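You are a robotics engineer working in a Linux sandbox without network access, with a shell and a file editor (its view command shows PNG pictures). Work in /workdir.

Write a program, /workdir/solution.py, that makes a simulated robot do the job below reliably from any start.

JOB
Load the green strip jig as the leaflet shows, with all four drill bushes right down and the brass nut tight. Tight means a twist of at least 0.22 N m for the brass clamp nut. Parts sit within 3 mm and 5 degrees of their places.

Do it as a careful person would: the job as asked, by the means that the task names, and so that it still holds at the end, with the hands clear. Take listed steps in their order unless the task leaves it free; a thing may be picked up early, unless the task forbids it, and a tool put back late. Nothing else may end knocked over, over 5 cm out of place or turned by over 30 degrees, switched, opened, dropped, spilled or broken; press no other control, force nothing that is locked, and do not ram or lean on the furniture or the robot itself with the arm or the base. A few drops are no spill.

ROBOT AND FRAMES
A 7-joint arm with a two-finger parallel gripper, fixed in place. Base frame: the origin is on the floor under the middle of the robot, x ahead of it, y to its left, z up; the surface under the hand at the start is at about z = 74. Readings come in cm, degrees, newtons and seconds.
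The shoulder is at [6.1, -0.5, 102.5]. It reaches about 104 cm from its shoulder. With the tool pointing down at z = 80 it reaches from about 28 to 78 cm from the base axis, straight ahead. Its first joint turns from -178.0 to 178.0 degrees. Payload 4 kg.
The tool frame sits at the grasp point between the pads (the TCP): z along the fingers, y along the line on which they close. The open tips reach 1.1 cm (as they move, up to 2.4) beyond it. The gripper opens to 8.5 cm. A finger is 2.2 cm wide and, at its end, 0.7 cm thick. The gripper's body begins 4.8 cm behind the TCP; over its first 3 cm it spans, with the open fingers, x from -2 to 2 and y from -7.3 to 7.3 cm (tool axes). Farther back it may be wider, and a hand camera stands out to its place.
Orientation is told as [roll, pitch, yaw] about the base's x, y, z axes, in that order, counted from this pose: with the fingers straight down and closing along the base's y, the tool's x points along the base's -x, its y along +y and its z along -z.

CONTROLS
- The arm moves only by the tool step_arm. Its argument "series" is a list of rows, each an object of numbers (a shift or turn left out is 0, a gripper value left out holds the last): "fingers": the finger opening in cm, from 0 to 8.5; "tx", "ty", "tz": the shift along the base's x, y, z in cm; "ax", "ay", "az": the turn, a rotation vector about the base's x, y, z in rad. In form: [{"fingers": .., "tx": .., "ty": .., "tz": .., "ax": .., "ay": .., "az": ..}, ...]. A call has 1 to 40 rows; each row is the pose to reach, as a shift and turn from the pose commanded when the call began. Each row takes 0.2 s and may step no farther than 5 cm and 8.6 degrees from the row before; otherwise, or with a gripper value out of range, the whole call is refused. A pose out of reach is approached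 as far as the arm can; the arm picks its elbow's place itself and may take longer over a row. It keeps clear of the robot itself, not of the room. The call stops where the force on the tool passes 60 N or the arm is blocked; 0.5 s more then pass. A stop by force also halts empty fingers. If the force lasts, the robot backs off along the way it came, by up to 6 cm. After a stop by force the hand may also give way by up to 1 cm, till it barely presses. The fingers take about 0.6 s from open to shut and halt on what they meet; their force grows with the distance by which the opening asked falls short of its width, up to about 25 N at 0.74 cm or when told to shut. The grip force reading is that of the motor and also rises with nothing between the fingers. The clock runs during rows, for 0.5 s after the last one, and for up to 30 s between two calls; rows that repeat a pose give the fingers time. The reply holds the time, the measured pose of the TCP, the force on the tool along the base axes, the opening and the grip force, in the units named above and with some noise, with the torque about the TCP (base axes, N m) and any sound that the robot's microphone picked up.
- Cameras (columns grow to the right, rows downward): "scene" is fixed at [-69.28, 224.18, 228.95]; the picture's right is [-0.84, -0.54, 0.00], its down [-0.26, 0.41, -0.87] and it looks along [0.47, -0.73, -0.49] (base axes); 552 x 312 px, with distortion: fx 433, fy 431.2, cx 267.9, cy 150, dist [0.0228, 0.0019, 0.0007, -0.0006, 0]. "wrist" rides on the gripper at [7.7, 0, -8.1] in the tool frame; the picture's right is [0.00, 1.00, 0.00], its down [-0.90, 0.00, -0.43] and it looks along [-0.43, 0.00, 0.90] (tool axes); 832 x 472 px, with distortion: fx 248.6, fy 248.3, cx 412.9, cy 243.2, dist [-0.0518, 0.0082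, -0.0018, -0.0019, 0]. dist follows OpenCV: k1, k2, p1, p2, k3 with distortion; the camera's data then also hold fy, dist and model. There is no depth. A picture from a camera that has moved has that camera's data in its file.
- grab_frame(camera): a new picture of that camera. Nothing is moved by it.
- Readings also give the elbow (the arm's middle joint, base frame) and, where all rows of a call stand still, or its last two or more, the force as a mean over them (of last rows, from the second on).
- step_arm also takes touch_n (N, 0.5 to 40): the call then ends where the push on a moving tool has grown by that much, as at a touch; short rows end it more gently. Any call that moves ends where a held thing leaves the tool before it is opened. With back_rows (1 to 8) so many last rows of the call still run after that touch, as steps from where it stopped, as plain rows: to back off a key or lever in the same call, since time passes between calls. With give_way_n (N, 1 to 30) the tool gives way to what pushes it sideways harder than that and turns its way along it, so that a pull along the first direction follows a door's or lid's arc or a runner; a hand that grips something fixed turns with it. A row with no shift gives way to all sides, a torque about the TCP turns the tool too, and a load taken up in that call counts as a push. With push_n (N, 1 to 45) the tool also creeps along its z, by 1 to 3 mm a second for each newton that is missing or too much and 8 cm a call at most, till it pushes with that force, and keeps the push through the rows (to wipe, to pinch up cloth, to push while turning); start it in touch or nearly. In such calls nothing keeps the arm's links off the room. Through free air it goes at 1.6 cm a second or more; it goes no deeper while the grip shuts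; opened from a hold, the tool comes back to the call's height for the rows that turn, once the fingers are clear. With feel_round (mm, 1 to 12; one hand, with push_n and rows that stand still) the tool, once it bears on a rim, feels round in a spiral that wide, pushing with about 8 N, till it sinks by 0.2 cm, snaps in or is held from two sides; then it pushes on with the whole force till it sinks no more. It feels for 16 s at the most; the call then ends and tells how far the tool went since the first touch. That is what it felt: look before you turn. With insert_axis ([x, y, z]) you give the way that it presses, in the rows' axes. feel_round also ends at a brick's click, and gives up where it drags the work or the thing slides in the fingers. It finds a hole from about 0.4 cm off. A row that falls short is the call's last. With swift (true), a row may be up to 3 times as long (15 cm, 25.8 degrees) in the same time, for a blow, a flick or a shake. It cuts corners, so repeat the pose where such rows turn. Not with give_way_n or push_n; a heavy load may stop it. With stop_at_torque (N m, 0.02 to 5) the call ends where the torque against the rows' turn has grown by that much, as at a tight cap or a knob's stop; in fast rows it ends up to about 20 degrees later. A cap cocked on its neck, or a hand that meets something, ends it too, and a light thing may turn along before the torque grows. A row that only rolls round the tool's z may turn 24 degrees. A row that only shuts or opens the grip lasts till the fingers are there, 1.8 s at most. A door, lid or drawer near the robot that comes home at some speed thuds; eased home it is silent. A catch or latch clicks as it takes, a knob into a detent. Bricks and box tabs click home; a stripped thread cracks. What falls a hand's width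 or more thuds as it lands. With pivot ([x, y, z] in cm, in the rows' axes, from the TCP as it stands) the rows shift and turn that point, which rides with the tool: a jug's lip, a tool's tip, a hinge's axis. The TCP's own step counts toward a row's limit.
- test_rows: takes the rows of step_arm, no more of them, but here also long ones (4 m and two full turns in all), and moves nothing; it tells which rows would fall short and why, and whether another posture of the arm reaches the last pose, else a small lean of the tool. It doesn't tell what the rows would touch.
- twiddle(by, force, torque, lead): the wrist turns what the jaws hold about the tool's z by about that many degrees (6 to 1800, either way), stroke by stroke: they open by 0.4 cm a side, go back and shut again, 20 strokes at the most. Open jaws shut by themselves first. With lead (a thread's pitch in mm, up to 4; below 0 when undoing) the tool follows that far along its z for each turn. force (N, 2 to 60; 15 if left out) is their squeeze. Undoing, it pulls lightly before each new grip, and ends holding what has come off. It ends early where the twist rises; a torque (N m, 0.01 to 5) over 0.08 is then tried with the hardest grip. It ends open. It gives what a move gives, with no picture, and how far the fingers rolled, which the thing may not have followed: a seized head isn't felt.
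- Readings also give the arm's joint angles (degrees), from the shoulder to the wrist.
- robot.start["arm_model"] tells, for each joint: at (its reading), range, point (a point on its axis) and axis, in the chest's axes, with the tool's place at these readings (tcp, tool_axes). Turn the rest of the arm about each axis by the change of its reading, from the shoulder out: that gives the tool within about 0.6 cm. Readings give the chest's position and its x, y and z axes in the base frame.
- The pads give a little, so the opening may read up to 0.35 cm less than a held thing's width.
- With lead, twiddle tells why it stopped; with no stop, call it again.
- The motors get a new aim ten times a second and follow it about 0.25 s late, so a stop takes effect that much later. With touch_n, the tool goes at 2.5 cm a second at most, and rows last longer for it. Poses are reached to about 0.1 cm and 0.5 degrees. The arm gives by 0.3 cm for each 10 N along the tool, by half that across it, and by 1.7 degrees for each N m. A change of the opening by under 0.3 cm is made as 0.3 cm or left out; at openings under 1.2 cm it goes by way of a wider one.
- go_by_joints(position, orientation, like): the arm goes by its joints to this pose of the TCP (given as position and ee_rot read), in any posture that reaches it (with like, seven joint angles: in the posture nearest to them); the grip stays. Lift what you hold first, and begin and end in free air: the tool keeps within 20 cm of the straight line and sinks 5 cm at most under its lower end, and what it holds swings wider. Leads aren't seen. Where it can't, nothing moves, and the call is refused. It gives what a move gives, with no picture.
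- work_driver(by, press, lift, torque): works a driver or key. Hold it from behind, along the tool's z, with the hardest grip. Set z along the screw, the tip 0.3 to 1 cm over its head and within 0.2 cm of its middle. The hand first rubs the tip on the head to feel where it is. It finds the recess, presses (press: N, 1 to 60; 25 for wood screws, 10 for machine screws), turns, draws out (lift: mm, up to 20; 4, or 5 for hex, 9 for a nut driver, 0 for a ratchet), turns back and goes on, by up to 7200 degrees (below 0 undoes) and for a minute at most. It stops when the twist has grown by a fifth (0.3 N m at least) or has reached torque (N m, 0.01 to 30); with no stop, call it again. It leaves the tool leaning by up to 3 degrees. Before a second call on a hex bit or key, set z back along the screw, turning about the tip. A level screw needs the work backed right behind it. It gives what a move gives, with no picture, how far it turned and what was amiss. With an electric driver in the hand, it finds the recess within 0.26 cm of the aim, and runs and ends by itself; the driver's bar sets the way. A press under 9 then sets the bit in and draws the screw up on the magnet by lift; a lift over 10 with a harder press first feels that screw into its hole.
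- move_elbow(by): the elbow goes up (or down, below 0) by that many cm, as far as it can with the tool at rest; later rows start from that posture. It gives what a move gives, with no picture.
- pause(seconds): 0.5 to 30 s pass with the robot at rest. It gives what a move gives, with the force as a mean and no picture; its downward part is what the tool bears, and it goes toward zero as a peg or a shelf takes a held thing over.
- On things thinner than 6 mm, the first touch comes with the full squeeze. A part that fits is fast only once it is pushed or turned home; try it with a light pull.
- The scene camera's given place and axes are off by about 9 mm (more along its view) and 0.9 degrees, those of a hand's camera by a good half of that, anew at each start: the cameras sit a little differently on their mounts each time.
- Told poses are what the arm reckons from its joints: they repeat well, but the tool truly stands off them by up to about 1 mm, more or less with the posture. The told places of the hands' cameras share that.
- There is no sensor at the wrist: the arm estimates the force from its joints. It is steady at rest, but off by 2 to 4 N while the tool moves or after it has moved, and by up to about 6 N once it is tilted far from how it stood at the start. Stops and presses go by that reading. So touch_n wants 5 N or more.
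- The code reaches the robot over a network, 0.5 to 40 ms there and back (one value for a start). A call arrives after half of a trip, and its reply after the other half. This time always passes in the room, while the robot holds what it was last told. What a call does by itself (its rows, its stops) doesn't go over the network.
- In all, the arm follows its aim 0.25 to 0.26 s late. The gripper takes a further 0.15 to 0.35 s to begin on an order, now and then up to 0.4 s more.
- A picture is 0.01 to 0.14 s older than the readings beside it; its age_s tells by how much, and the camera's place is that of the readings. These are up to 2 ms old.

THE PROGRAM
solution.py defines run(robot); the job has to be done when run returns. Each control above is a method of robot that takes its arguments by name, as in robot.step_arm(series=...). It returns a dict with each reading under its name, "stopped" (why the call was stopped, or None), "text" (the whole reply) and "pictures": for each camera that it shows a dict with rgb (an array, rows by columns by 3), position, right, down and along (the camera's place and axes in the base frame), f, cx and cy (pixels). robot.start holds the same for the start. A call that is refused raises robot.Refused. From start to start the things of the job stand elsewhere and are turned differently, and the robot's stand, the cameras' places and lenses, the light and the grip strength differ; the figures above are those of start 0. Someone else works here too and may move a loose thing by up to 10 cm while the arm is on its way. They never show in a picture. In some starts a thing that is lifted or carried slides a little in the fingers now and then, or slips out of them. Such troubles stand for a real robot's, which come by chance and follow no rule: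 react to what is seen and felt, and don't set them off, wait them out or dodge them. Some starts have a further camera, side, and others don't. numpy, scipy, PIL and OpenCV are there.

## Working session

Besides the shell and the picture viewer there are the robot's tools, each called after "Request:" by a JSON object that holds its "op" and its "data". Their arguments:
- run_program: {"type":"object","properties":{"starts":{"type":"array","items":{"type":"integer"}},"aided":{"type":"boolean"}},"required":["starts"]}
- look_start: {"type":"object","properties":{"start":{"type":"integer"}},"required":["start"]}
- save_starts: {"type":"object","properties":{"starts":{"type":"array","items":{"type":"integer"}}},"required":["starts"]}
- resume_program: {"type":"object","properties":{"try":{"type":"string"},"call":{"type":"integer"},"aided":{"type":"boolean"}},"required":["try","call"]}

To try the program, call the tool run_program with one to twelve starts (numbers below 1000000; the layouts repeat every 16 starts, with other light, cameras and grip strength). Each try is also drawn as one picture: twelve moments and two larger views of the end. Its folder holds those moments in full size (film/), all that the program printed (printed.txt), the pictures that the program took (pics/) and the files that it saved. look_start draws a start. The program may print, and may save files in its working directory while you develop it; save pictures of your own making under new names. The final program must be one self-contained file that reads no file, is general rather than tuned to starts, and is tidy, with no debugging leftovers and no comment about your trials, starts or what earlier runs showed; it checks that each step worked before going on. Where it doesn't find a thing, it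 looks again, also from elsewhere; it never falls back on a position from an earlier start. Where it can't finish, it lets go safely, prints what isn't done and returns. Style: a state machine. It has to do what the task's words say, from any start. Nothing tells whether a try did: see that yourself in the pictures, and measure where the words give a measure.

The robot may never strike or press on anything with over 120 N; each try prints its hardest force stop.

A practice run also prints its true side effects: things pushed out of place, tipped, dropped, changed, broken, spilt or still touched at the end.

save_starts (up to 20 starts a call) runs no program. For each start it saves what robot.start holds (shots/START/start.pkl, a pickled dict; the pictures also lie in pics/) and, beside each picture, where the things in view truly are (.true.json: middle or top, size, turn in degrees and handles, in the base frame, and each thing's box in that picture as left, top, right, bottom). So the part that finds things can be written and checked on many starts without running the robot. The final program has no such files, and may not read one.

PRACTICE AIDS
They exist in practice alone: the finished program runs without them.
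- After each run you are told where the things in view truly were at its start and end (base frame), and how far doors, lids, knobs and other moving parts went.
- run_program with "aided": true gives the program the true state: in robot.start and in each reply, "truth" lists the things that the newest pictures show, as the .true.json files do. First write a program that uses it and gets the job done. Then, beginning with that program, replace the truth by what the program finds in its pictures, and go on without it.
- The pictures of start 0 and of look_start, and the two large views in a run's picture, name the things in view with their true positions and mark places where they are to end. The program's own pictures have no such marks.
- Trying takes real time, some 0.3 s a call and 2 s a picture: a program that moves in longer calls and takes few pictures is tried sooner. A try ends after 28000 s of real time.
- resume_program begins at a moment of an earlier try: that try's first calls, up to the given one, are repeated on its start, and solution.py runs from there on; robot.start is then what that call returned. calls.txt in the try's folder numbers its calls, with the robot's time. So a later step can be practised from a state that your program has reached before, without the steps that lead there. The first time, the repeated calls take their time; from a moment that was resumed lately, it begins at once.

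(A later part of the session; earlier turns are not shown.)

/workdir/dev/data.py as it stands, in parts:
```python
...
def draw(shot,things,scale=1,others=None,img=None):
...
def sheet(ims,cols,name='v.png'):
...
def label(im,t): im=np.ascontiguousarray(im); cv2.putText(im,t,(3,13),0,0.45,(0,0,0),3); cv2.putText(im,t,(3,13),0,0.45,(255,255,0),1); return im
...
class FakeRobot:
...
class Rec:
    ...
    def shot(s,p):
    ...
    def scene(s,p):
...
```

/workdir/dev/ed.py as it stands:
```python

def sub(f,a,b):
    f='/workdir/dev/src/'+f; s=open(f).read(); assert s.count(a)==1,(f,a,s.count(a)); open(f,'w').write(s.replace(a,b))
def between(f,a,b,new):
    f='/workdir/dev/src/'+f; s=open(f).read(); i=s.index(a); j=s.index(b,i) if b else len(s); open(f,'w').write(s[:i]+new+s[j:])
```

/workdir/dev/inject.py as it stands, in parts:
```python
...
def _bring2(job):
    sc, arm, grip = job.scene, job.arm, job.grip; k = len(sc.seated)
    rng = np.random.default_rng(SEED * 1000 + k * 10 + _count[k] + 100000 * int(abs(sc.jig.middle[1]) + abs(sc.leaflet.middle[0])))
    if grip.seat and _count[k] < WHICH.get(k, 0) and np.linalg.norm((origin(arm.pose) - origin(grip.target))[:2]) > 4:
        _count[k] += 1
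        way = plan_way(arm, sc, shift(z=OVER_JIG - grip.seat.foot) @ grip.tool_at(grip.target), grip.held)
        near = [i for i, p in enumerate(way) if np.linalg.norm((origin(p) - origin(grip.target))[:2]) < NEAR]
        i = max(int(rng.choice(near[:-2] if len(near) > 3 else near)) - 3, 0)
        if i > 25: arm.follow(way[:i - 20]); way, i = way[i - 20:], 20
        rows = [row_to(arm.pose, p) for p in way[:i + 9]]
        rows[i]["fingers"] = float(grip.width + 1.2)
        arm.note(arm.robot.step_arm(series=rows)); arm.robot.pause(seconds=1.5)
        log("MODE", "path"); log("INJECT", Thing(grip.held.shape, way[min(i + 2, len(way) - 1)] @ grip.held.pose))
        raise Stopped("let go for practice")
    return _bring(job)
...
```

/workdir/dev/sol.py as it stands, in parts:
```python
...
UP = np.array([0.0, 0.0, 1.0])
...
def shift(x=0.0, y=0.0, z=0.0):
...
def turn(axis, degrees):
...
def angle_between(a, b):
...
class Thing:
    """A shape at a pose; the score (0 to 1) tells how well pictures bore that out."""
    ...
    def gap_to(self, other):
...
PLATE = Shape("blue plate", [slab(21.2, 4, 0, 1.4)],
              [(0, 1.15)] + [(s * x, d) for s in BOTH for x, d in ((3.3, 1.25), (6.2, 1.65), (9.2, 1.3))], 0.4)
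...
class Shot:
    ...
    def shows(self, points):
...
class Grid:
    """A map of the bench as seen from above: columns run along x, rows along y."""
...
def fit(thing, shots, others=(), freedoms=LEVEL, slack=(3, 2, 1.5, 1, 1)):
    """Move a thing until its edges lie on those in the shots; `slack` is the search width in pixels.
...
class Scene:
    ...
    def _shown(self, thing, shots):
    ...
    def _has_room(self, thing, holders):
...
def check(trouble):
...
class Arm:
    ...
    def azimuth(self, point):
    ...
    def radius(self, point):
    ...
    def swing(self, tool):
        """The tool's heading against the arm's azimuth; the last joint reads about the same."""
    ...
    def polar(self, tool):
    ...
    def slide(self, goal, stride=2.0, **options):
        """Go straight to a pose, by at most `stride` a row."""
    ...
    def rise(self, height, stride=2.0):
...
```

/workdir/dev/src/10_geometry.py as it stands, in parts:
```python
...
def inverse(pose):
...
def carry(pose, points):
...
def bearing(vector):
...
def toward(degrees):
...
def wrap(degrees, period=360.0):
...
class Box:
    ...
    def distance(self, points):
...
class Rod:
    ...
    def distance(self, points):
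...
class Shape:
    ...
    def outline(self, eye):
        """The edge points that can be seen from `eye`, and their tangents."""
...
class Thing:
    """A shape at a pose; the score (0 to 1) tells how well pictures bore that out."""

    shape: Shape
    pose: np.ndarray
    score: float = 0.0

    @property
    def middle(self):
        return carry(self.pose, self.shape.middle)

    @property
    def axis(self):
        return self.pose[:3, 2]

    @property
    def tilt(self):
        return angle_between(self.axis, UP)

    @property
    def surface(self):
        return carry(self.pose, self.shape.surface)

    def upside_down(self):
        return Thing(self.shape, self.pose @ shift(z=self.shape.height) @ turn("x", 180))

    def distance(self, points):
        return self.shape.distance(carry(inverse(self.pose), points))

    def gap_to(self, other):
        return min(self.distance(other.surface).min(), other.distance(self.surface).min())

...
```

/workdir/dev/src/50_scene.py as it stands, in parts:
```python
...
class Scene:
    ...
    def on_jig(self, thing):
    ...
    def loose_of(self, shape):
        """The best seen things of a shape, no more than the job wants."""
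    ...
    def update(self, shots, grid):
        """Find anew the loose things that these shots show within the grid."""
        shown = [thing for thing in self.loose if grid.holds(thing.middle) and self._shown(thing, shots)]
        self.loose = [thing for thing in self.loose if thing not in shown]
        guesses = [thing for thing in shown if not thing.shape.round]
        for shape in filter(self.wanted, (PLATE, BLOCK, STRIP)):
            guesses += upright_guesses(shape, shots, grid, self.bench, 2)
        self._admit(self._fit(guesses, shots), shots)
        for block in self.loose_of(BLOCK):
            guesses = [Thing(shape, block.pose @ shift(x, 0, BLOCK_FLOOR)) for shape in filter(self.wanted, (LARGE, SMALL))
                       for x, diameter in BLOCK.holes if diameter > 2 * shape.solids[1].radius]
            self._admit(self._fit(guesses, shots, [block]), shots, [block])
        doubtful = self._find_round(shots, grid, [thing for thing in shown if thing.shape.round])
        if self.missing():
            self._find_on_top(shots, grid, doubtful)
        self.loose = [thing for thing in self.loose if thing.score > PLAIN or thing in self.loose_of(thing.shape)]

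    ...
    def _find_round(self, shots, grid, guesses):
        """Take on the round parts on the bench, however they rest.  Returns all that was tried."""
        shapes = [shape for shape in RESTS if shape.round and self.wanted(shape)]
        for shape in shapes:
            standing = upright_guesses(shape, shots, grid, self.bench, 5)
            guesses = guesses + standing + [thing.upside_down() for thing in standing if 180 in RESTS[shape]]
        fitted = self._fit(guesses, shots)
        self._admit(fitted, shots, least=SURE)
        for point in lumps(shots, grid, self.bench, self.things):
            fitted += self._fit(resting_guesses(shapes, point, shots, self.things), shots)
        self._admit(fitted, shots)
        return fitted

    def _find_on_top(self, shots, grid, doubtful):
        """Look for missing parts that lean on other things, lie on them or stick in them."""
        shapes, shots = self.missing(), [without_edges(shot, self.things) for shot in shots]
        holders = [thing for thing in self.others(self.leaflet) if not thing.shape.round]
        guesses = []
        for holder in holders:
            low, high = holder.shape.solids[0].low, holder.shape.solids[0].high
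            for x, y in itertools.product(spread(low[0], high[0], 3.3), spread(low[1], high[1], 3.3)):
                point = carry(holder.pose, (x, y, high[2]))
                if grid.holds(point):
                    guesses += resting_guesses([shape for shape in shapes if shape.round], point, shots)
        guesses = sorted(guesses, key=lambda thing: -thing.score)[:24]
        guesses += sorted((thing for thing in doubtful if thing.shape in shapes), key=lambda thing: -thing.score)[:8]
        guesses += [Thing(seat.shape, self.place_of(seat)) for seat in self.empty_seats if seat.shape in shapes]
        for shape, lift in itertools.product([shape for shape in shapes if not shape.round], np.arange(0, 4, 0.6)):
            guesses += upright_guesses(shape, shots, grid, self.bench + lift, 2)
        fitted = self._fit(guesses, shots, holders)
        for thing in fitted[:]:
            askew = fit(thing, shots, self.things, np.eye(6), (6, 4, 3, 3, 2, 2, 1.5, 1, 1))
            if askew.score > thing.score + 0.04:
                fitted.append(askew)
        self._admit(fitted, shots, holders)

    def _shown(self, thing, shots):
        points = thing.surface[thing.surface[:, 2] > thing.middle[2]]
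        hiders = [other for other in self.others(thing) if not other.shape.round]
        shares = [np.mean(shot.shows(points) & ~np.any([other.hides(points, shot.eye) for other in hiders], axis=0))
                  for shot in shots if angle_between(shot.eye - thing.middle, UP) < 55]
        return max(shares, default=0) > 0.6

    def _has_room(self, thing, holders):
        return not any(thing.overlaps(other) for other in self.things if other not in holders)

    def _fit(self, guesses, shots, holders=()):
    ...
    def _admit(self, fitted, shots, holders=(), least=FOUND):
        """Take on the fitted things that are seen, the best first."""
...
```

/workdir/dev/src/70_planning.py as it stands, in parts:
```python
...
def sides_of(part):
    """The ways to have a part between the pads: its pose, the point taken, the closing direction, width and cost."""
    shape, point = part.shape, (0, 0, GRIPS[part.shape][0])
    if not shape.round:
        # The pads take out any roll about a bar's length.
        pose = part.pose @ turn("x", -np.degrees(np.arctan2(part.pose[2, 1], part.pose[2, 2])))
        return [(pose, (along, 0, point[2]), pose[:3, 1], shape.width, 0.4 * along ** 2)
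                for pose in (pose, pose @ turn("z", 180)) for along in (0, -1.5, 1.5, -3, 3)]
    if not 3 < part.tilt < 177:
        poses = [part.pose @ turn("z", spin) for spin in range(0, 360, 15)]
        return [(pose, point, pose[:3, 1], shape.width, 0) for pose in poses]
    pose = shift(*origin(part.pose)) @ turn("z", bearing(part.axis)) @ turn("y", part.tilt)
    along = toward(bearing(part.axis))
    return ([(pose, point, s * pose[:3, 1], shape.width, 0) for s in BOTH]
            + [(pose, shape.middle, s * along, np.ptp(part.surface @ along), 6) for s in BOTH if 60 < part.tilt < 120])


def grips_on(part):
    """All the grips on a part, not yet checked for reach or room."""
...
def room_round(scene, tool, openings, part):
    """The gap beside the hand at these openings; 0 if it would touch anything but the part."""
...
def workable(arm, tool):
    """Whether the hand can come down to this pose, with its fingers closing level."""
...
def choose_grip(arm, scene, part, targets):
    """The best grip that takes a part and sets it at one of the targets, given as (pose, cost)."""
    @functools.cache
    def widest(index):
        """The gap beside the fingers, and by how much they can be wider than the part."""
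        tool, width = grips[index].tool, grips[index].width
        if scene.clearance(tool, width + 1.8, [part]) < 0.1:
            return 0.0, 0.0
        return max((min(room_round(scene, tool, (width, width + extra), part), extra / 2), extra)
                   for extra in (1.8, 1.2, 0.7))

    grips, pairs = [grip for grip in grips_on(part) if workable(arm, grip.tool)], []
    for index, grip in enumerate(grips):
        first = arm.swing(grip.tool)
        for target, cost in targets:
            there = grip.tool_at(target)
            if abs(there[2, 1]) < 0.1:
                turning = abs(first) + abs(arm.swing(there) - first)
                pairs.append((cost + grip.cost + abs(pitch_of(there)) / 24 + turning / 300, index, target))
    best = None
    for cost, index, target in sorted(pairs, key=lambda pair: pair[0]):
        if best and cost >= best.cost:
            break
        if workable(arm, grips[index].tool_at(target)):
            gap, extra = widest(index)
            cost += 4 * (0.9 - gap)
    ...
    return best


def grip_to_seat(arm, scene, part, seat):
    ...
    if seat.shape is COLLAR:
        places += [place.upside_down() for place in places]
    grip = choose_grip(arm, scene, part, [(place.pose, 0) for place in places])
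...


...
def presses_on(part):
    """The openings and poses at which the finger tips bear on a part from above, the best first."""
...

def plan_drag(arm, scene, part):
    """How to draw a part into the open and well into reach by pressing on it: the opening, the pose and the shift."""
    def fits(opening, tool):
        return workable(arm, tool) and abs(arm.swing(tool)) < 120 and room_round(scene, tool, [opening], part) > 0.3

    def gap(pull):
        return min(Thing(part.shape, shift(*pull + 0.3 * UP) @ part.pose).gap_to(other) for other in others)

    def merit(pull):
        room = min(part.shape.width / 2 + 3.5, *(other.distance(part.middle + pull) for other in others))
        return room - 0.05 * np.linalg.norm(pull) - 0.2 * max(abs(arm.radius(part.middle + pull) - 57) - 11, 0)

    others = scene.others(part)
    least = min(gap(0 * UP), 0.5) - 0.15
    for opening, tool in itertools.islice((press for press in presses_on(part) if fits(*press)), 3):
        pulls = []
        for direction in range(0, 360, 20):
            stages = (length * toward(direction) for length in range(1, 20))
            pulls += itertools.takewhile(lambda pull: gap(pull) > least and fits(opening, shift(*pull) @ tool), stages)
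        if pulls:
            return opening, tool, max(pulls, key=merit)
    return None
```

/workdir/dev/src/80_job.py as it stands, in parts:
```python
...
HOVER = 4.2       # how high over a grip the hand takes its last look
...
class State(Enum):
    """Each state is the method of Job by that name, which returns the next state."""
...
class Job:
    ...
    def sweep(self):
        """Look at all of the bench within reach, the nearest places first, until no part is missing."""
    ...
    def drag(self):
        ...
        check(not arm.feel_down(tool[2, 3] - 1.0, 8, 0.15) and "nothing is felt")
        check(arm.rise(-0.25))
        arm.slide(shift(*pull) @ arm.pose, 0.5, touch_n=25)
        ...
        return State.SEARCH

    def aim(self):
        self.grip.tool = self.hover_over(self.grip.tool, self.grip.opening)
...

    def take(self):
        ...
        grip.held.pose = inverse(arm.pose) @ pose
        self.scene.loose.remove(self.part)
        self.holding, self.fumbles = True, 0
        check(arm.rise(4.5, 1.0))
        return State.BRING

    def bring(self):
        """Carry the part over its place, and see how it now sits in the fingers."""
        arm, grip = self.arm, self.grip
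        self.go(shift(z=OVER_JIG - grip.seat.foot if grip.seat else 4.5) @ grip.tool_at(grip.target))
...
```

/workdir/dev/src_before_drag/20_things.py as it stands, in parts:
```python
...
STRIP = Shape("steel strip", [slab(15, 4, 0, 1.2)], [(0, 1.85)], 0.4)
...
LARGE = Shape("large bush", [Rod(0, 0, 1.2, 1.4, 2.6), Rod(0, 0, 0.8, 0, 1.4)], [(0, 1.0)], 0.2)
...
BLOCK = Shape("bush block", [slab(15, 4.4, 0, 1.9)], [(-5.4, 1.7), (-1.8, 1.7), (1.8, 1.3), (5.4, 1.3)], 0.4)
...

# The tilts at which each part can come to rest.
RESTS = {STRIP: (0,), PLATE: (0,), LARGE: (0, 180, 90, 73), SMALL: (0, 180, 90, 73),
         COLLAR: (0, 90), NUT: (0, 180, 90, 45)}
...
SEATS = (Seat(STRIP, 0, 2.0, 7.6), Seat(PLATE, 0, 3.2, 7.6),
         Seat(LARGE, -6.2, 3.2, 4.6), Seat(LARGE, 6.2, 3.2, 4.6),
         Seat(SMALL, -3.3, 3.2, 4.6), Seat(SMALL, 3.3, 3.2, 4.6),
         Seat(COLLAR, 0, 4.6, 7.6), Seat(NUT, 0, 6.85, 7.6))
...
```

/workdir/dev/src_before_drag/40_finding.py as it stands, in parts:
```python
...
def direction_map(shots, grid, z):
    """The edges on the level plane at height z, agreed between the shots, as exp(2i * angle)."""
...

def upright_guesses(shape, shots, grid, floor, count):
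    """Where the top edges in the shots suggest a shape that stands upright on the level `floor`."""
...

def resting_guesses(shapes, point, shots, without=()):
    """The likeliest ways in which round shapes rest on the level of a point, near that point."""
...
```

View /workdir/dev/v.png

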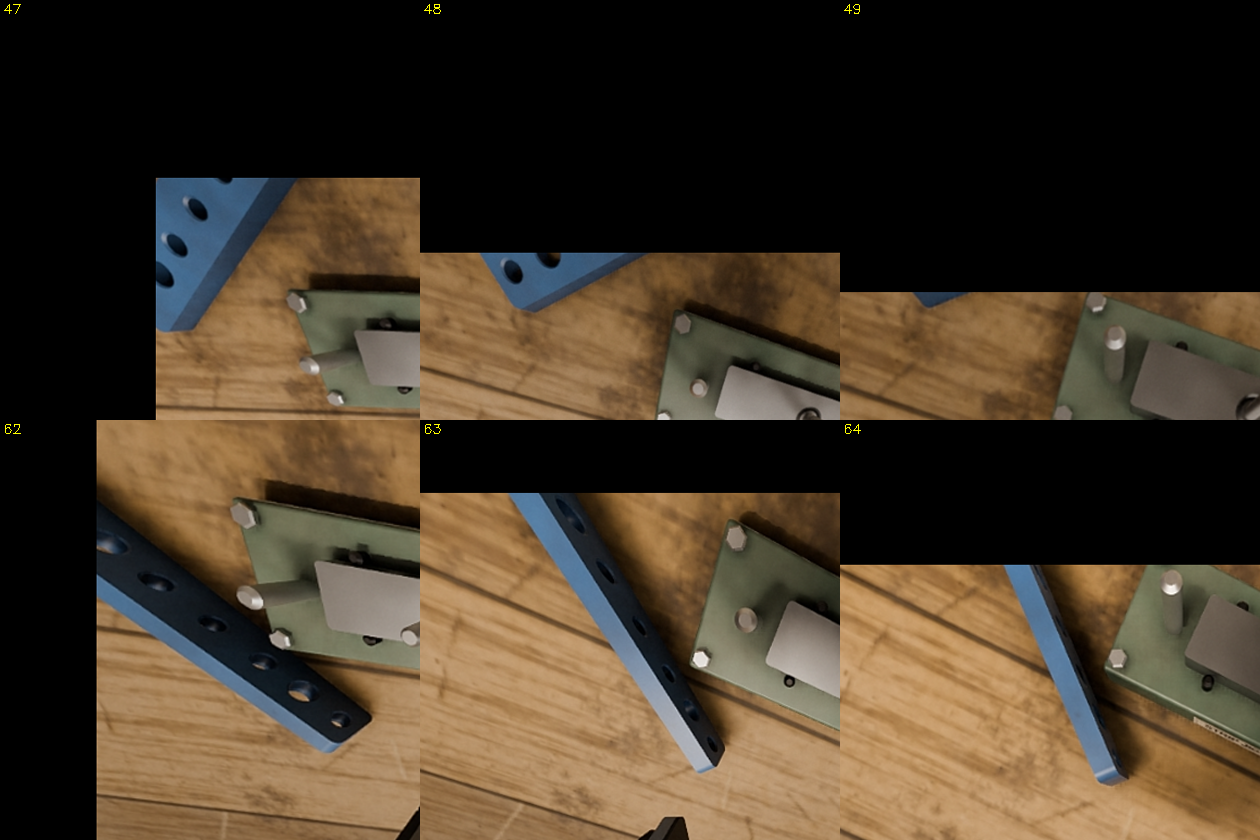

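```bash
cd /workdir/dev; grep -m12 "UPDATE\|STATE SWEEP" <(sed -n '/c165 p49 STATE SWEEP/,$p' ../runs/022_start0/log.txt) | cut -c1-30 | tr '\n' ' '; cat > x1.py <<'P'
from data import *
R=Rec('022_start0'); ims=[]
true=Thing(PLATE,shift(74.8,26.6,74.04)@turn('z',-53))
for a,b in ((50,53),(54,55),(56,59),(64,67),(68,71)):
    S=[R.shot(p) for p in range(a,b+1)]; sc=R.scene(a); f=fit(true,S,sc.things)
    print(a,b,np.mean([s.eye for s in S],0).round(0),round(f.score,2),sc._shown(f,S),sc._has_room(f,()),[round(float(s.shows(f.surface).mean()),2) for s in S],[round(angle_between(s.eye-f.middle,UP)) for s in S], round(f.gap_to(sc.leaflet),2))
ims=[label(cv2.resize(draw(R.shot(p),[true]),(624,354)),str(p)) for p in (50,51,52,53)]
sheet(ims,2)
P
python3 x1.py
```

```text
c165 p49 STATE SWEEP 1 0 c174 p53 UPDATE 74.04 <jig [65 c179 p55 UPDATE 74.04 <jig [65 c188 p59 UPDATE 74.04 <jig [65 c193 p61 UPDATE 74.04 <jig [65 c198 p63 UPDATE 74.04 <jig [65 c207 p67 UPDATE 74.04 <jig [65 c216 p71 UPDATE 74.04 <jig [65 c225 p75 UPDATE 74.04 <jig [65 c234 p79 UPDATE 74.04 <jig [65 c239 p81 UPDATE 74.04 <jig [65 c244 p83 UPDATE 74.04 <jig [65 50 53 [63.  9. 96.] 0.59 False False [0.35, 0.39, 0.22, 0.01] [56, 50, 28, 46] -0.35
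54 55 [58.  8. 96.] 0.0 False False [0.0, 0.0] [55, 44] -0.35
56 59 [80. 12. 96.] 0.58 True False [1.0, 1.0, 0.95, 1.0] [48, 48, 29, 21] -0.35
64 67 [72. 37. 96.] 0.57 True False [1.0, 1.0, 0.94, 1.0] [12, 22, 44, 42] -0.35
68 71 [ 79. -14.  96.] 0.64 False False [0.0, 0.24, 1.0, 0.68] [66, 68, 59, 56] -0.35
```

View /workdir/dev/v.png

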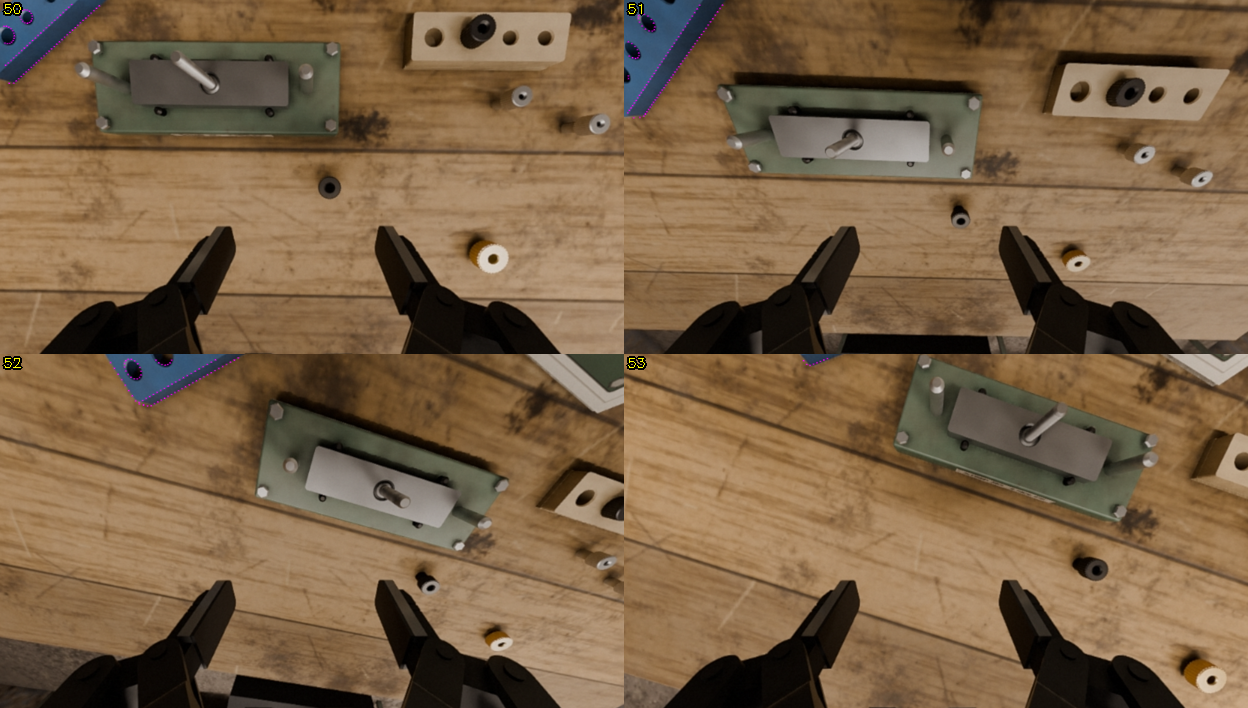

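```bash
cd /workdir/dev; cat > x2.py <<'P'
from ed import *
sub('10_geometry.py','''    @property
    def surface(self):
        return carry(self.pose, self.shape.surface)

    def upside_down(self):
        return Thing(self.shape, self.pose @ shift(z=self.shape.height) @ turn("x", 180))
''','''    @property
    def roll(self):
        return float(np.degrees(np.arctan2(self.pose[2, 1], self.pose[2, 2])))

    @property
    def on_edge(self):
        """Whether this is a bar that stands on a narrow side or leans steeply."""
        return not self.shape.round and abs(wrap(self.roll, 180)) > 30

    @property
    def surface(self):
        return carry(self.pose, self.shape.surface)

    def rolled(self, degrees):
        """The thing turned about its length, round its middle."""
        return Thing(self.shape, self.pose @ shift(*self.shape.middle) @ turn("x", degrees) @ shift(*-self.shape.middle))
''')
sub('50_scene.py','thing.upside_down() for thing','thing.rolled(180) for thing')
sub('70_planning.py','place.upside_down() for place','place.rolled(180) for place')
between('40_finding.py','def upright_guesses(','def resting_guesses(','''@functools.cache
def resting(shape, tilt):
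    """The pose of a shape on z = 0, its middle over the origin: a round one tilted toward x, a bar about x."""
    pose = turn("y" if shape.round else "x", tilt) @ shift(*-shape.middle)
    return shift(z=-carry(pose, shape.surface)[:, 2].min()) @ pose


def guesses_by_top(shape, shots, grid, floor, count, tilt=0):
    """Where the top edges in the shots suggest a shape that rests on the level `floor`."""
    rest = resting(shape, tilt)
    top = carry(rest, shape.solids[0].surface(5))[:, 2].max()
    points, tangents = shape.outline(carry(inverse(rest), 1000 * UP))
    points, tangents = carry(rest, points), tangents @ rest[:3, :3].T
    keep = (np.abs(points[:, 2] - top) < 0.75) & (np.abs(tangents[:, 2]) < 0.5)
    stamp = -(tangents[keep] @ (1, 1j, 0)) ** 2 / keep.sum()
    yaws = [0] if shape.round else np.arange(0, 360 if shape is BLOCK else 180, 45 / shape.length)
    found = sweep(direction_map(shots, grid, floor + top), grid, points[keep] @ (1, 1j, 0), stamp, yaws, count)
    return [Thing(shape, shift(z=floor) @ pose @ rest, score) for score, pose in found if score > 0.3]


''')
for f in ('40_finding.py','50_scene.py'):
    s=open('src/'+f).read().replace('upright_guesses','guesses_by_top'); open('src/'+f,'w').write(s)
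sub('20_things.py','''# The tilts at which each part can come to rest.
RESTS = {STRIP: (0,), PLATE: (0,), LARGE''','''# The tilts at which each part can come to rest.
RESTS = {STRIP: (0, 90), PLATE: (0, 90), LARGE''')
between('50_scene.py','''        for shape, lift in itertools.product([shape''','''    def _shown(''','''        for shape, lift in itertools.product([shape for shape in shapes if not shape.round], np.arange(-0.6, 4, 0.6)):
            for tilt in RESTS[shape]:
                bars = guesses_by_top(shape, shots, grid, self.bench + lift, 2, tilt)
                guesses += [bar.rolled(roll) for bar in bars for roll in (0, -25, 25)]
        fitted = self._fit(guesses, shots, holders)
        for thing in sorted(fitted, key=lambda thing: -thing.score)[:40]:
            askew = fit(thing, shots, self.things, np.eye(6), (6, 4, 3, 3, 2, 2, 1.5, 1, 1))
            if askew.score > thing.score + 0.04:
                fitted.append(askew)
        self._admit(fitted, shots, holders)

''')
sub('50_scene.py','for other in self.things if other not in holders)','for other in self.others(self.leaflet) if other not in holders)')
between('70_planning.py','''    if not shape.round:
        # The pads take''','''    if not 3 < part.tilt''','''    if part.on_edge:
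        return []
    if not shape.round:
        pose = part.rolled(-part.roll).pose    # the pads take out any roll
        return [(pose, (along, 0, point[2]), pose[:3, 1], shape.width, 0.4 * along ** 2)
                for pose in (pose, pose @ turn("z", 180)) for along in (0, -1.5, 1.5, -3, 3)]
''')
between('70_planning.py','def plan_drag(',None,'''def plan_drag(arm, scene, part):
    """How to draw a part, by pressing on it, to where it can be taken: the opening, the pose and the shift.

    A bar on edge is drawn sideways, which lays it flat.
    """
    def fits(opening, tool):
        return workable(arm, tool) and abs(arm.swing(tool)) < 120 and room_round(scene, tool, [opening], part) > 0.3

    def gap(pull):
        return min(Thing(part.shape, shift(*pull + 0.3 * UP) @ part.pose).gap_to(other) for other in others)

    def cost(pull):
        room = min(part.shape.width / 2 + 3.5, *(other.distance(part.middle + pull) for other in others))
        return 0.1 * np.linalg.norm(pull) + 0.2 * max(abs(arm.radius(part.middle + pull) - 57) - 11, 0) - room

    def frees(pull):
        return all(any(fits(grip.width + 1.8, shift(*share * pull) @ grip.tool) for grip in grips) for share in (1, 0.7))

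    others, grips = scene.others(part), sorted(grips_on(part), key=lambda grip: grip.cost)
    grips, least = grips[:len(grips) // 2:len(grips) // 60 + 1], min(gap(0 * UP), 0.5) - 0.15
    directions = bearing(part.pose[:3, 0]) + np.arange(90, 450, 180 if part.on_edge else 22.5)
    for opening, tool in itertools.islice((press for press in presses_on(part) if fits(*press)), 3):
        pulls = []
        for direction in directions:
            stages = (length * toward(direction) for length in np.arange(2, 21, 1.5))
            pulls += itertools.takewhile(lambda pull: gap(pull) > least and fits(opening, shift(*pull) @ tool), stages)
        if pulls:
            return opening, tool, next(filter(frees, sorted(pulls, key=cost)), min(pulls, key=cost))
    return None
''')
between('80_job.py','''        check(arm.rise(-0.25))''','''    def aim(self):''','''        self.scene.loose.remove(self.part)
        self.focus = self.part.middle + pull
        check(arm.rise(-0.8))    # the arm gives, and so presses with about 15 N
        arm.slide(shift(*pull * (1 + 0.5 / np.linalg.norm(pull))) @ arm.pose, 0.5, touch_n=25)
        check(arm.rise(HOVER + 1, 0.7))
        return State.SEARCH

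''')
sub('80_job.py','''        check(arm.rise(4.5, 1.0))''','''        check(arm.rise(5.8 if self.scene.on_jig(self.part) else 4.5, 1.0))''')
P
python3 x2.py; sed -i 's/rows = \[row_to(arm.pose, p) for p in way\[:i + 9\]\]/rows = [row_to(arm.pose, p) for p in way[:i + 5]]/' inject.py
cat > x1.py <<'P'
from data import *
arm=Arm(FakeRobot())
for run,a,b,seat in (('022_start0',56,59,1),('022_start3',61,64,1),('022_start3',65,68,1),('022_start3',55,58,1),('022_start5',45,48,1),('022_start2',19,22,0),('022_start13',36,39,0),('020_start2',27,30,1),('022_start7',38,42,1),('022_start3',38,42,1)):
    R=Rec(run); sc=R.scene(b); S=[R.shot(p) for p in range(a,b+1)]; c=np.mean([s.eye for s in S],0); c=c+3*toward(arm.azimuth(c)); t0=time.time()
    if a!=38: sc.update(S,Grid(c-20,c+20,0.125))
    parts=sc.loose_of(SEATS[seat].shape); t1=time.time()
    print(run,a,f'{t1-t0:.0f}s',[(p.middle.round(1),round(bearing(p.pose[:3,0])),round(p.roll),round(p.score,2)) for p in parts],end=' ')
    if parts:
        g=grip_to_seat(arm,sc,parts[0],SEATS[seat]); d=plan_drag(arm,sc,parts[0]); print(bool(g),d and (d[0],arm.polar(d[1]).round(),d[2].round(1)),f'{time.time()-t1:.0f}s')
    else: print()
P
python3 x1.py
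```

```text
022_start0 56 2s [(array([74.8, 26.6, 74.7]), 127, 0, np.float64(0.57))] True (8.5, array([75., 21., 77., 16.,  8.]), array([-8.2,  4.8,  0. ])) 0s
022_start3 61 33s [(array([62.3, 36.3, 76.1]), 48, 90, np.float64(0.56))] False (8.5, array([ 67.,  33.,  79., -75.,   0.]), array([-1.5,  1.3,  0. ])) 0s
022_start3 65 34s [(array([62.2, 36.3, 76.1]), 48, 90, np.float64(0.58))] False (8.5, array([ 67.,  33.,  79., -75.,   0.]), array([-1.5,  1.3,  0. ])) 0s
022_start3 55 36s [(array([63.8, 34.7, 76.4]), 59, -4, np.float64(0.69))] True (8.5, array([ 67.,  31.,  79., -62.,   0.]), array([-0.8,  3.4,  0. ])) 1s
022_start5 45 11s [(array([82. , 12.9, 74.8]), 84, 0, np.float64(0.57))] False (8.5, array([ 78.,   9.,  77., -16.,  16.]), array([-2.7,  9.1,  0. ])) 0s
022_start2 19 20s [(array([53.3, 24.6, 74.7]), 96, 0, np.float64(0.58))] False (8.5, array([ 53.,  27.,  76., -22.,   0.]), array([-3.5, -0.3,  0. ])) 2s
022_start13 36 13s [(array([53.4, 38.6, 74.7]), 87, 0, np.float64(0.6))] False (8.5, array([ 61.,  39.,  76., -43.,   0.]), array([-3.5,  0.2,  0. ])) 2s
020_start2 27 11s [(array([68.5, 24.7, 74.8]), 95, 0, np.float64(0.48))] False (8.5, array([ 67.,  22.,  77., -17.,   0.]), array([2. , 0.2, 0. ])) 1s
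022_start7 38 0s [(array([ 66.3, -60.5,  74.7]), 8, 0, np.float64(0.52))] False (8.5, array([ 86., -45.,  77., -37.,  40.]), array([-9.4, 15.9,  0. ])) 0s
022_start3 38 0s [(array([69. , 51.4, 74.8]), 112, 0, np.float64(0.64))] False (8.5, array([ 82.,  39.,  77., -17.,  24.]), array([-13. ,  -5.3,   0. ])) 1s
```

```bash
cd /workdir/dev; python3 - <<'P'
from ed import *
sub('70_planning.py','np.arange(2, 21, 1.5))','np.arange(3.5 if part.on_edge else 2, 21, 1.5))')
P
echo 'SEED=1; WHICH={0:3,1:3}; NEAR=14; UNTIL=2' > cfg.py; ./build.sh debug.py inject.py cfg.py; python3 -c "import sys; sys.path.insert(0,'/workdir'); import solution"; df -h /workdir | tail -1; du -sh ../runs
```

```text
/dev/vda        252G  4.3G   77G   6% /
2.9G	../runs
```

Request:
{"op": "run_program", "data": {"starts": [2,3,7,0,5,13], "aided": true}}

```text
start 2: the program ran to its end; ended at 863 s after 347 calls; force stops 0; side effects: none; picture: runs/024_start2/film.png
truly, at the start (base frame, cm): steel wear strip middle [41.8, 29.3, 74.6], turned 164.0 degrees; blue bush plate middle [57.0, 57.5, 74.7], turned -29.0 degrees; large drill bush middle [72.8, 7.4, 75.3], turned 135.0 degrees; large drill bush middle [58.4, -9.6, 75.3], turned -62.0 degrees; small drill bush middle [66.4, -6.5, 75.9], turned 115.0 degrees; small drill bush middle [75.9, -7.5, 75.3], turned 74.0 degrees; clamp collar middle [72.4, 12.3, 74.7], turned 174.0 degrees; brass clamp nut middle [52.9, -3.2, 74.9], turned 116.0 degrees
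truly, at the end (base frame, cm): steel wear strip middle [61.0, 19.9, 76.6], turned 90.0 degrees; blue bush plate middle [61.0, 20.0, 77.9], turned -90.0 degrees; large drill bush middle [72.8, 7.4, 75.3], turned 135.0 degrees; large drill bush middle [58.4, -9.6, 75.3], turned -62.0 degrees; small drill bush middle [66.4, -6.5, 75.9], turned 115.0 degrees; small drill bush middle [75.9, -7.5, 75.3], turned 74.0 degrees; clamp collar middle [72.4, 12.3, 74.7], turned 174.0 degrees; brass clamp nut middle [52.9, -3.2, 74.9], turned 116.0 degrees; leaflet middle [90.2, 21.8, 87.3], turned -84.0 degrees; drill bush block middle [66.8, -8.4, 74.9], turned -83.0 degrees
The jig is loaded and the nut is tight.
859s cpu332 318MB 347c 108p SURVEY0x2 RECOVER0x3 SEARCH0x5 DRAG0x2 DRAG1x2 SEARCH1x5 RECOVER1x3 SWEEP1x1

start 3: the program ran to its end; ended at 937 s after 391 calls; force stops 0; side effects: none; picture: runs/024_start3/film.png
truly, at the start (base frame, cm): steel wear strip middle [48.6, 39.8, 74.6], turned 116.0 degrees; blue bush plate middle [69.0, 51.5, 74.7], turned 112.0 degrees; large drill bush middle [73.8, 3.5, 75.9], turned -83.0 degrees; large drill bush middle [74.2, -0.1, 75.9], turned -83.0 degrees; small drill bush middle [67.8, -10.5, 75.3], turned 83.0 degrees; clamp collar middle [60.1, -0.1, 74.7], turned -171.0 degrees; brass clamp nut middle [51.7, -9.6, 74.9], turned -29.0 degrees
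truly, at the end (base frame, cm): steel wear strip middle [66.0, 19.9, 76.6], turned 90.0 degrees; blue bush plate middle [66.0, 20.0, 77.9], turned 90.0 degrees; large drill bush middle [73.8, 3.5, 75.9], turned -83.0 degrees; large drill bush middle [74.2, -0.1, 75.9], turned -83.0 degrees; clamp collar middle [60.1, -0.1, 74.7], turned -171.0 degrees; drill bush block middle [74.4, -1.9, 74.9], turned -83.0 degrees; leaflet middle [93.2, 33.4, 87.3], turned -78.0 degrees
The jig is loaded and the nut is tight.
921s cpu367 304MB 391c 127p RECOVER0x3 SEARCH0x4 DRAG0x1 DRAG1x3 RECOVER1x4 SEARCH1x6 SWEEP1x2

start 7: the program ran to its end; ended at 595 s after 279 calls; force stops 0; side effects: none; picture: runs/024_start7/film.png
truly, at the start (base frame, cm): steel wear strip middle [49.3, -50.5, 74.6], turned 6.0 degrees; blue bush plate middle [66.3, -60.4, 74.7], turned -172.0 degrees; large drill bush middle [10.1, -66.2, 75.9], turned -179.0 degrees; large drill bush middle [17.0, -74.0, 75.3], turned 22.0 degrees; small drill bush middle [7.4, -60.1, 75.3], turned -122.0 degrees; small drill bush middle [4.3, -54.6, 75.3], turned 19.0 degrees; clamp collar middle [19.7, -54.5, 74.7], turned -146.0 degrees; brass clamp nut middle [4.7, -38.7, 74.9], turned 30.0 degrees; drill bush block middle [4.7, -66.4, 74.9], turned -179.0 degrees
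truly, at the end (base frame, cm): steel wear strip middle [35.0, -61.0, 76.6], turned 0.0 degrees; blue bush plate middle [35.0, -61.0, 77.9], turned -180.0 degrees; large drill bush middle [10.1, -66.2, 75.9], turned -179.0 degrees; large drill bush middle [17.0, -74.0, 75.3], turned 22.0 degrees; small drill bush middle [7.4, -60.1, 75.3], turned -122.0 degrees; small drill bush middle [4.3, -54.6, 75.3], turned 19.0 degrees; clamp collar middle [19.7, -54.5, 74.7], turned -146.0 degrees; brass clamp nut middle [4.7, -38.7, 74.9], turned 30.0 degrees; leaflet middle [48.1, -78.2, 87.3], turned -180.0 degrees; drill bush block middle [4.7, -66.4, 74.9], turned -179.0 degrees
The jig is loaded and the nut is tight.
565s cpu149 313MB 279c 81p RECOVER0x3 SEARCH0x3 DRAG1x1 SEARCH1x5 RECOVER1x4

start 0: the program ran to its end; ended at 493 s after 221 calls; force stops 0; side effects: none; picture: runs/024_start0/film.png
truly, at the start (base frame, cm): steel wear strip middle [54.3, 31.0, 74.6], turned 28.0 degrees; blue bush plate middle [74.4, 45.5, 74.7], turned 19.0 degrees; large drill bush middle [56.0, -1.7, 75.3], turned -137.0 degrees; large drill bush middle [71.0, -15.2, 75.9], turned -90.0 degrees; small drill bush middle [65.3, -20.2, 75.3], turned -15.0 degrees; small drill bush middle [62.7, -28.0, 75.3], turned 170.0 degrees; clamp collar middle [80.5, -20.4, 74.7], turned 169.0 degrees; brass clamp nut middle [48.2, -20.1, 74.9], turned 122.0 degrees
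truly, at the end (base frame, cm): steel wear strip middle [66.0, 10.0, 76.6], turned 90.0 degrees; blue bush plate middle [66.0, 10.0, 77.9], turned -90.0 degrees; large drill bush middle [56.0, -1.7, 75.3], turned -137.0 degrees; leaflet middle [90.7, 11.7, 87.3], turned -99.0 degrees; drill bush block middle [71.0, -17.0, 74.9], turned -90.0 degrees
The jig is loaded and the nut is tight.
474s cpu128 302MB 221c 61p RECOVER0x3 SEARCH0x4 DRAG0x1 RECOVER1x3 SEARCH1x3

start 5: the program ran to its end; ended at 1343 s after 568 calls; force stops 0; side effects: none; picture: runs/024_start5/film.png
truly, at the start (base frame, cm): steel wear strip middle [53.6, 17.6, 74.6], turned 160.0 degrees; blue bush plate middle [79.8, 29.2, 74.7], turned 60.0 degrees; large drill bush middle [59.7, -5.6, 75.3], turned 73.0 degrees; large drill bush middle [83.6, -8.0, 75.9], turned -113.0 degrees; small drill bush middle [72.0, -13.7, 75.3], turned 153.0 degrees; small drill bush middle [85.2, -17.4, 75.0], turned -113.0 degrees; clamp collar middle [54.6, -6.4, 74.7], turned 84.0 degrees; brass clamp nut middle [54.3, -25.0, 74.9], turned 107.0 degrees
truly, at the end (base frame, cm): steel wear strip middle [71.0, 5.0, 76.6], turned 90.0 degrees; blue bush plate middle [80.9, 9.9, 74.7], turned 90.0 degrees; large drill bush middle [59.7, -5.6, 75.3], turned 73.0 degrees; large drill bush middle [83.6, -8.0, 75.9], turned -113.0 degrees; small drill bush middle [72.0, -13.7, 75.3], turned 153.0 degrees; small drill bush middle [85.2, -17.4, 75.0], turned -113.0 degrees; clamp collar middle [54.6, -6.4, 74.7], turned 84.0 degrees; brass clamp nut middle [54.3, -25.0, 74.9], turned 107.0 degrees; drill bush block middle [82.9, -9.7, 74.9], turned -113.0 degrees; leaflet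 middle [101.5, -3.0, 87.3], turned -88.0 degrees
Gave up at CHOOSE. Not done: put in the blue plate; put in the large bush; put in the large bush; put in the small bush; put in the small bush; put in the collar; put in the brass nut; tighten the nut.
1187s cpu521 309MB 568c 191p RECOVER0x3 SEARCH0x3 RECOVER1x1 SEARCH1x16 DRAG1x15 SURVEY1x2 SWEEP1x2

start 13: the program ran to its end; ended at 678 s after 302 calls; force stops 0; side effects: none; picture: runs/024_start13/film.png
truly, at the start (base frame, cm): steel wear strip middle [39.1, 37.7, 74.6], turned 101.0 degrees; blue bush plate middle [62.4, 64.9, 74.7], turned -153.0 degrees; large drill bush middle [71.9, 20.0, 75.3], turned -16.0 degrees; large drill bush middle [65.2, 9.3, 75.3], turned -51.0 degrees; small drill bush middle [56.7, 7.6, 75.9], turned -93.0 degrees; small drill bush middle [74.8, -1.6, 75.3], turned -177.0 degrees; clamp collar middle [39.0, 23.9, 74.7], turned -99.0 degrees; brass clamp nut middle [58.8, -6.6, 74.9], turned -21.0 degrees
truly, at the end (base frame, cm): steel wear strip middle [61.0, 35.0, 76.6], turned 90.0 degrees; blue bush plate middle [61.0, 35.0, 77.9], turned -90.0 degrees; large drill bush middle [71.9, 20.0, 75.3], turned -16.0 degrees; large drill bush middle [65.2, 9.3, 75.3], turned -51.0 degrees; small drill bush middle [56.7, 7.6, 75.9], turned -93.0 degrees; small drill bush middle [74.8, -1.6, 75.3], turned -177.0 degrees; clamp collar middle [39.0, 23.9, 74.7], turned -99.0 degrees; brass clamp nut middle [58.8, -6.6, 74.9], turned -21.0 degrees; leaflet middle [86.1, 22.7, 87.3], turned -89.0 degrees; drill bush block middle [56.8, 9.6, 74.9], turned -93.0 degrees
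The jig is loaded and the nut is tight.
668s cpu214 324MB 302c 91p SURVEY0x2 RECOVER0x4 SEARCH0x5 DRAG0x1 RECOVER1x3 SEARCH1x4 SWEEP1x1 DRAG1x1
```

```bash
cd /workdir/dev; for a in "5 1" "3 1" "2 1" "13 1"; do set -- $a; echo "== $1"; ./ev.sh 024_start$1 $2 | grep -v " AIM \| FIT\|MODE\|HELD1" | awk '!(/ UPD /&&p~/ UPD /){print; } {p=$0}' | head -26 | cut -c1-150; done
```

```text
== 5
c123 p37 GRIP <blue plate [79.69, 29.15, 74.8] y59.9 t0.0 s0.57> [78.98, 21.43, 76.85, 38.51, 24.0] 5.80 3.29 True 24.00
c134 p39 INJECT <blue plate [75.4, 13.7, 83.7] y-101.9 t0.0 s0.00>
c144 p43 UPD <blue plate [78.38, 16.9, 74.8] y88.8 t0.0 s0.52>
c144 p43 DRAGPLAN <blue plate [78.38, 16.9, 74.8] y88.8 t0.0 s0.52> [75.25, 12.97, 76.74, -14.14, 8.0] [-0.04, -2.0, 0.0]
c161 p48 UPD <blue plate [78.34, 14.49, 74.8] y88.9 t0.0 s0.55>
c161 p48 DRAGPLAN <blue plate [78.34, 14.49, 74.8] y88.9 t0.0 s0.55> [74.71, 11.18, 76.74, -12.29, 8.0] [1.28, -3.26, 0.0]
c178 p53 UPD <blue plate [79.87, 11.16, 74.8] y88.8 t0.0 s0.60>
c178 p53 DRAGPLAN <blue plate [79.87, 11.16, 74.8] y88.8 t0.0 s0.60> [75.46, 8.5, 76.86, -9.68, 16.0] [1.38, -1.44, 0.0]
c195 p58 UPD <blue plate [81.55, 9.59, 74.8] y88.9 t0.0 s0.60>
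c195 p58 DRAGPLAN <blue plate [81.55, 9.59, 74.8] y88.9 t0.0 s0.60> [76.91, 7.16, 76.86, -8.24, 16.0] [-0.8, -1.83, 0.0]
c212 p63 UPD <blue plate [80.64, 7.46, 74.8] y89.1 t0.0 s0.59>
c212 p63 STATE SURVEY 1 0
c239 p75 UPD <blue plate [80.66, 7.47, 74.8] y89.1 t0.0 s0.57>
c239 p75 DRAGPLAN <blue plate [80.66, 7.47, 74.8] y89.1 t0.0 s0.57> [75.79, 5.65, 76.86, -6.57, 16.0] [0.03, 2.0, 0.0]
c256 p80 UPD <blue plate [80.71, 9.64, 74.8] y89.2 t0.0 s0.55>
c256 p80 STATE SWEEP 1 0
c265 p84 UPD <blue plate [80.73, 9.65, 74.8] y89.1 t0.0 s0.56>
c265 p84 DRAGPLAN <blue plate [80.73, 9.65, 74.8] y89.1 t0.0 s0.56> [76.11, 7.28, 76.86, -8.14, 16.0] [-0.03, -2.0, 0.0]
c282 p89 UPD <blue plate [80.83, 7.68, 74.8] y89.3 t0.0 s0.57>
c282 p89 DRAGPLAN <blue plate [80.83, 7.68, 74.8] y89.3 t0.0 s0.57> [75.99, 5.8, 76.86, -6.55, 16.0] [0.03, 2.0, 0.0]
c299 p94 UPD <blue plate [81.05, 9.72, 74.8] y89.4 t0.0 s0.59>
c299 p94 DRAGPLAN <blue plate [81.05, 9.72, 74.8] y89.4 t0.0 s0.59> [76.44, 7.3, 76.86, -7.92, 16.0] [0.02, 2.0, 0.0]
c316 p99 UPD <blue plate [81.21, 11.99, 74.8] y89.5 t0.0 s0.61>
c316 p99 DRAGPLAN <blue plate [81.21, 11.99, 74.8] y89.5 t0.0 s0.61> [76.92, 8.97, 76.86, -9.49, 16.0] [-0.02, -2.0, 0.0]
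c333 p104 UPD <blue plate [81.28, 9.65, 74.8] y89.4 t0.0 s0.60>
c333 p104 DRAGPLAN <blue plate [81.28, 9.65, 74.8] y89.4 t0.0 s0.60> [76.66, 7.23, 76.86, -7.81, 16.0] [0.02, 2.0, 0.0]
== 3
c140 p42 DRAGPLAN <blue plate [68.97, 51.35, 74.79] y112.2 t0.0 s0.64> [81.78, 39.09, 76.93, -16.84, 24.0] [-12.96, -5.3, 0.0]
c143 p43 STOPPED Stopped('something has moved')
c153 p47 UPD <blue plate [71.6, 41.99, 74.79] y112.0 t0.0 s0.62>
c153 p47 DRAGPLAN <blue plate [71.6, 41.99, 74.79] y112.0 t0.0 s0.62> [78.62, 32.52, 76.84, -10.51, 16.0] [-8.75, 3.71, 0.0]
c170 p52 UPD <blue plate [62.79, 45.82, 74.79] y112.0 t0.0 s0.62>
c170 p52 GRIP <blue plate [62.79, 45.82, 74.79] y112.0 t0.0 s0.62> [72.89, 38.72, 76.8, 73.3, 16.0] 5.80 2.25 True 16.00
c181 p54 INJECT <blue plate [66.11, 29.16, 83.81] y-82.1 t0.0 s0.00>
c191 p58 ONTOP []
c191 p58 UPD <blue plate [66.32, 34.36, 76.39] y119.9 t9.3 s0.61>
c191 p58 GRIP <blue plate [66.32, 34.36, 76.39] y119.9 t9.3 s0.61> [69.42, 30.99, 78.1, 88.91, -8.0] 5.80 1.94 True 0.30
c202 p60 INJECT <blue plate [66.61, 30.46, 81.98] y-68.3 t6.1 s0.00>
c212 p64 ONTOP []
c212 p64 UPD <blue plate [67.37, 35.22, 76.24] y130.1 t9.2 s0.55>
c212 p64 GRIP <blue plate [67.37, 35.22, 76.24] y130.1 t9.2 s0.55> [70.5, 31.05, 77.84, -80.94, 0.0] 5.80 1.57 True -7.32
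c223 p66 INJECT <blue plate [67.05, 26.68, 83.39] y108.3 t3.3 s0.00>
c227 p66 UNWIND
c236 p70 ONTOP [blue plate]
c236 p70 STATE SWEEP 1 0
c245 p74 ONTOP [blue plate]
c254 p78 UPD <blue plate [76.6, 32.73, 74.79] y123.3 t0.0 s0.67>
c254 p78 DRAGPLAN <blue plate [76.6, 32.73, 74.79] y123.3 t0.0 s0.67> [78.55, 24.96, 76.84, 8.38, 16.0] [3.76, -19.64, 0.0]
c272 p83 UPD <blue plate [80.59, 12.86, 74.79] y123.2 t0.0 s0.63>
c272 p83 STATE SWEEP 1 1
c281 p87 UPD <blue plate [80.62, 12.88, 74.79] y123.2 t0.0 s0.64>
c369 p124 GRIP <blue plate [80.62, 12.88, 74.79] y123.2 t0.0 s0.64> [75.57, 10.04, 76.83, -66.84, 24.0] 5.80 3.36 True 24.00
c383 p127 LOWER RELEASE [-0.05, 0.08, 0.01][-0.4, -0.3, -0.2] [-0.40 2.90 0.20]
== 2
c176 p55 DRAGPLAN <blue plate [57.05, 57.49, 74.75] y150.7 t0.0 s0.55> [77.64, 48.54, 76.8, 12.18, 16.0] [-4.65, -8.29, 0.0]
c193 p60 UPD <blue plate [52.17, 48.94, 74.75] y150.6 t0.0 s0.52>
c193 p60 GRIP <blue plate [52.17, 48.94, 74.75] y150.6 t0.0 s0.52> [67.3, 46.69, 76.54, -76.05, 0.0] 5.80 0.37 True 0.00
c204 p62 INJECT <blue plate [59.82, 29.58, 83.66] y110.2 t0.0 s0.00>
c214 p66 UPD <blue plate [61.73, 38.36, 74.75] y143.2 t0.0 s0.49>
c214 p66 GRIP <blue plate [61.73, 38.36, 74.75] y143.2 t0.0 s0.49> [67.67, 34.56, 76.54, -71.4, 0.0] 5.80 0.37 True 0.00
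c225 p68 INJECT <blue plate [61.71, 24.13, 83.67] y102.7 t0.0 s0.00>
c235 p72 ONTOP [blue plate]
c235 p72 STATE SWEEP 1 0
c244 p76 ONTOP [blue plate]
c249 p78 ONTOP [blue plate]
c258 p82 UPD <blue plate [71.7, 34.91, 74.75] y124.5 t0.0 s0.48>
c258 p82 DRAGPLAN <blue plate [71.7, 34.91, 74.75] y124.5 t0.0 s0.48> [75.34, 28.09, 76.68, 6.4, 8.0] [-0.91, -4.92, 0.0]
c275 p87 UPD <blue plate [70.82, 29.69, 74.75] y124.6 t0.0 s0.48>
c275 p87 GRIP <blue plate [70.82, 29.69, 74.75] y124.6 t0.0 s0.48> [71.3, 24.63, 76.54, -80.05, 0.0] 5.80 0.37 True 0.00
c286 p89 INJECT <blue plate [68.35, 27.0, 80.81] y115.6 t0.1 s0.00>
c296 p93 UPD <blue plate [70.38, 29.17, 74.75] y122.6 t0.0 s0.44>
c296 p93 STATE SURVEY 1 0
c323 p105 UPD <blue plate [70.41, 29.25, 74.8] y122.6 t0.0 s0.49>
c323 p105 GRIP <blue plate [70.41, 29.25, 74.8] y122.6 t0.0 s0.49> [70.75, 24.44, 76.6, -81.83, 0.0] 5.80 0.37 True 0.00
c339 p108 LOWER RELEASE [-0.03, 0.04, 0.02][0.0, -0.0, -0.0] [-2.10 0.60 -2.90]
c346 p108 TOP -0.11 3.20
== 13
c179 p57 GRIP <blue plate [62.35, 64.74, 74.75] y27.3 t0.0 s0.59> [85.38, 49.08, 76.78, -21.77, 32.0] 5.80 4.34 True 32.00
c190 p59 INJECT <blue plate [62.86, 44.32, 83.76] y-111.0 t0.0 s0.00>
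c200 p63 ONTOP [blue plate]
c200 p63 STATE SWEEP 1 0
c209 p67 ONTOP [blue plate]
c218 p71 UPD <blue plate [69.82, 46.6, 74.75] y93.7 t0.0 s0.57>
c218 p71 GRIP <blue plate [69.82, 46.6, 74.75] y93.7 t0.0 s0.57> [78.77, 35.83, 76.78, 57.84, 32.0] 5.80 5.12 True 32.00
c229 p73 INJECT <blue plate [66.42, 41.66, 81.57] y-87.8 t0.0 s0.00>
c239 p77 UPD <blue plate [68.27, 44.91, 74.75] y94.9 t0.0 s0.52>
c239 p77 DRAGPLAN <blue plate [68.27, 44.91, 74.75] y94.9 t0.0 s0.52> [77.43, 35.51, 76.81, -30.59, 16.0] [2.3, -4.44, 0.0]
c256 p82 UPD <blue plate [70.76, 40.24, 74.75] y95.0 t0.0 s0.60>
c256 p82 GRIP <blue plate [70.76, 40.24, 74.75] y95.0 t0.0 s0.60> [76.09, 31.61, 76.8, 63.36, 24.0] 5.80 3.23 True 24.00
c267 p84 INJECT <blue plate [67.78, 38.67, 81.2] y-86.4 t0.1 s0.00>
c277 p88 UPD <blue plate [70.83, 40.18, 74.75] y97.9 t0.0 s0.57>
c277 p88 GRIP <blue plate [70.83, 40.18, 74.75] y97.9 t0.0 s0.57> [76.08, 31.45, 76.78, 66.45, 32.0] 5.80 4.25 True 32.00
c293 p91 FEEL stopped in row 3: it sank and bears again, or is held from t
c294 p91 LOWER RELEASE [0.02, -0.04, -0.12][0.6, -0.1, 0.1] [-0.80 -0.30 -2.20]
c301 p91 TOP -0.06 3.20
```

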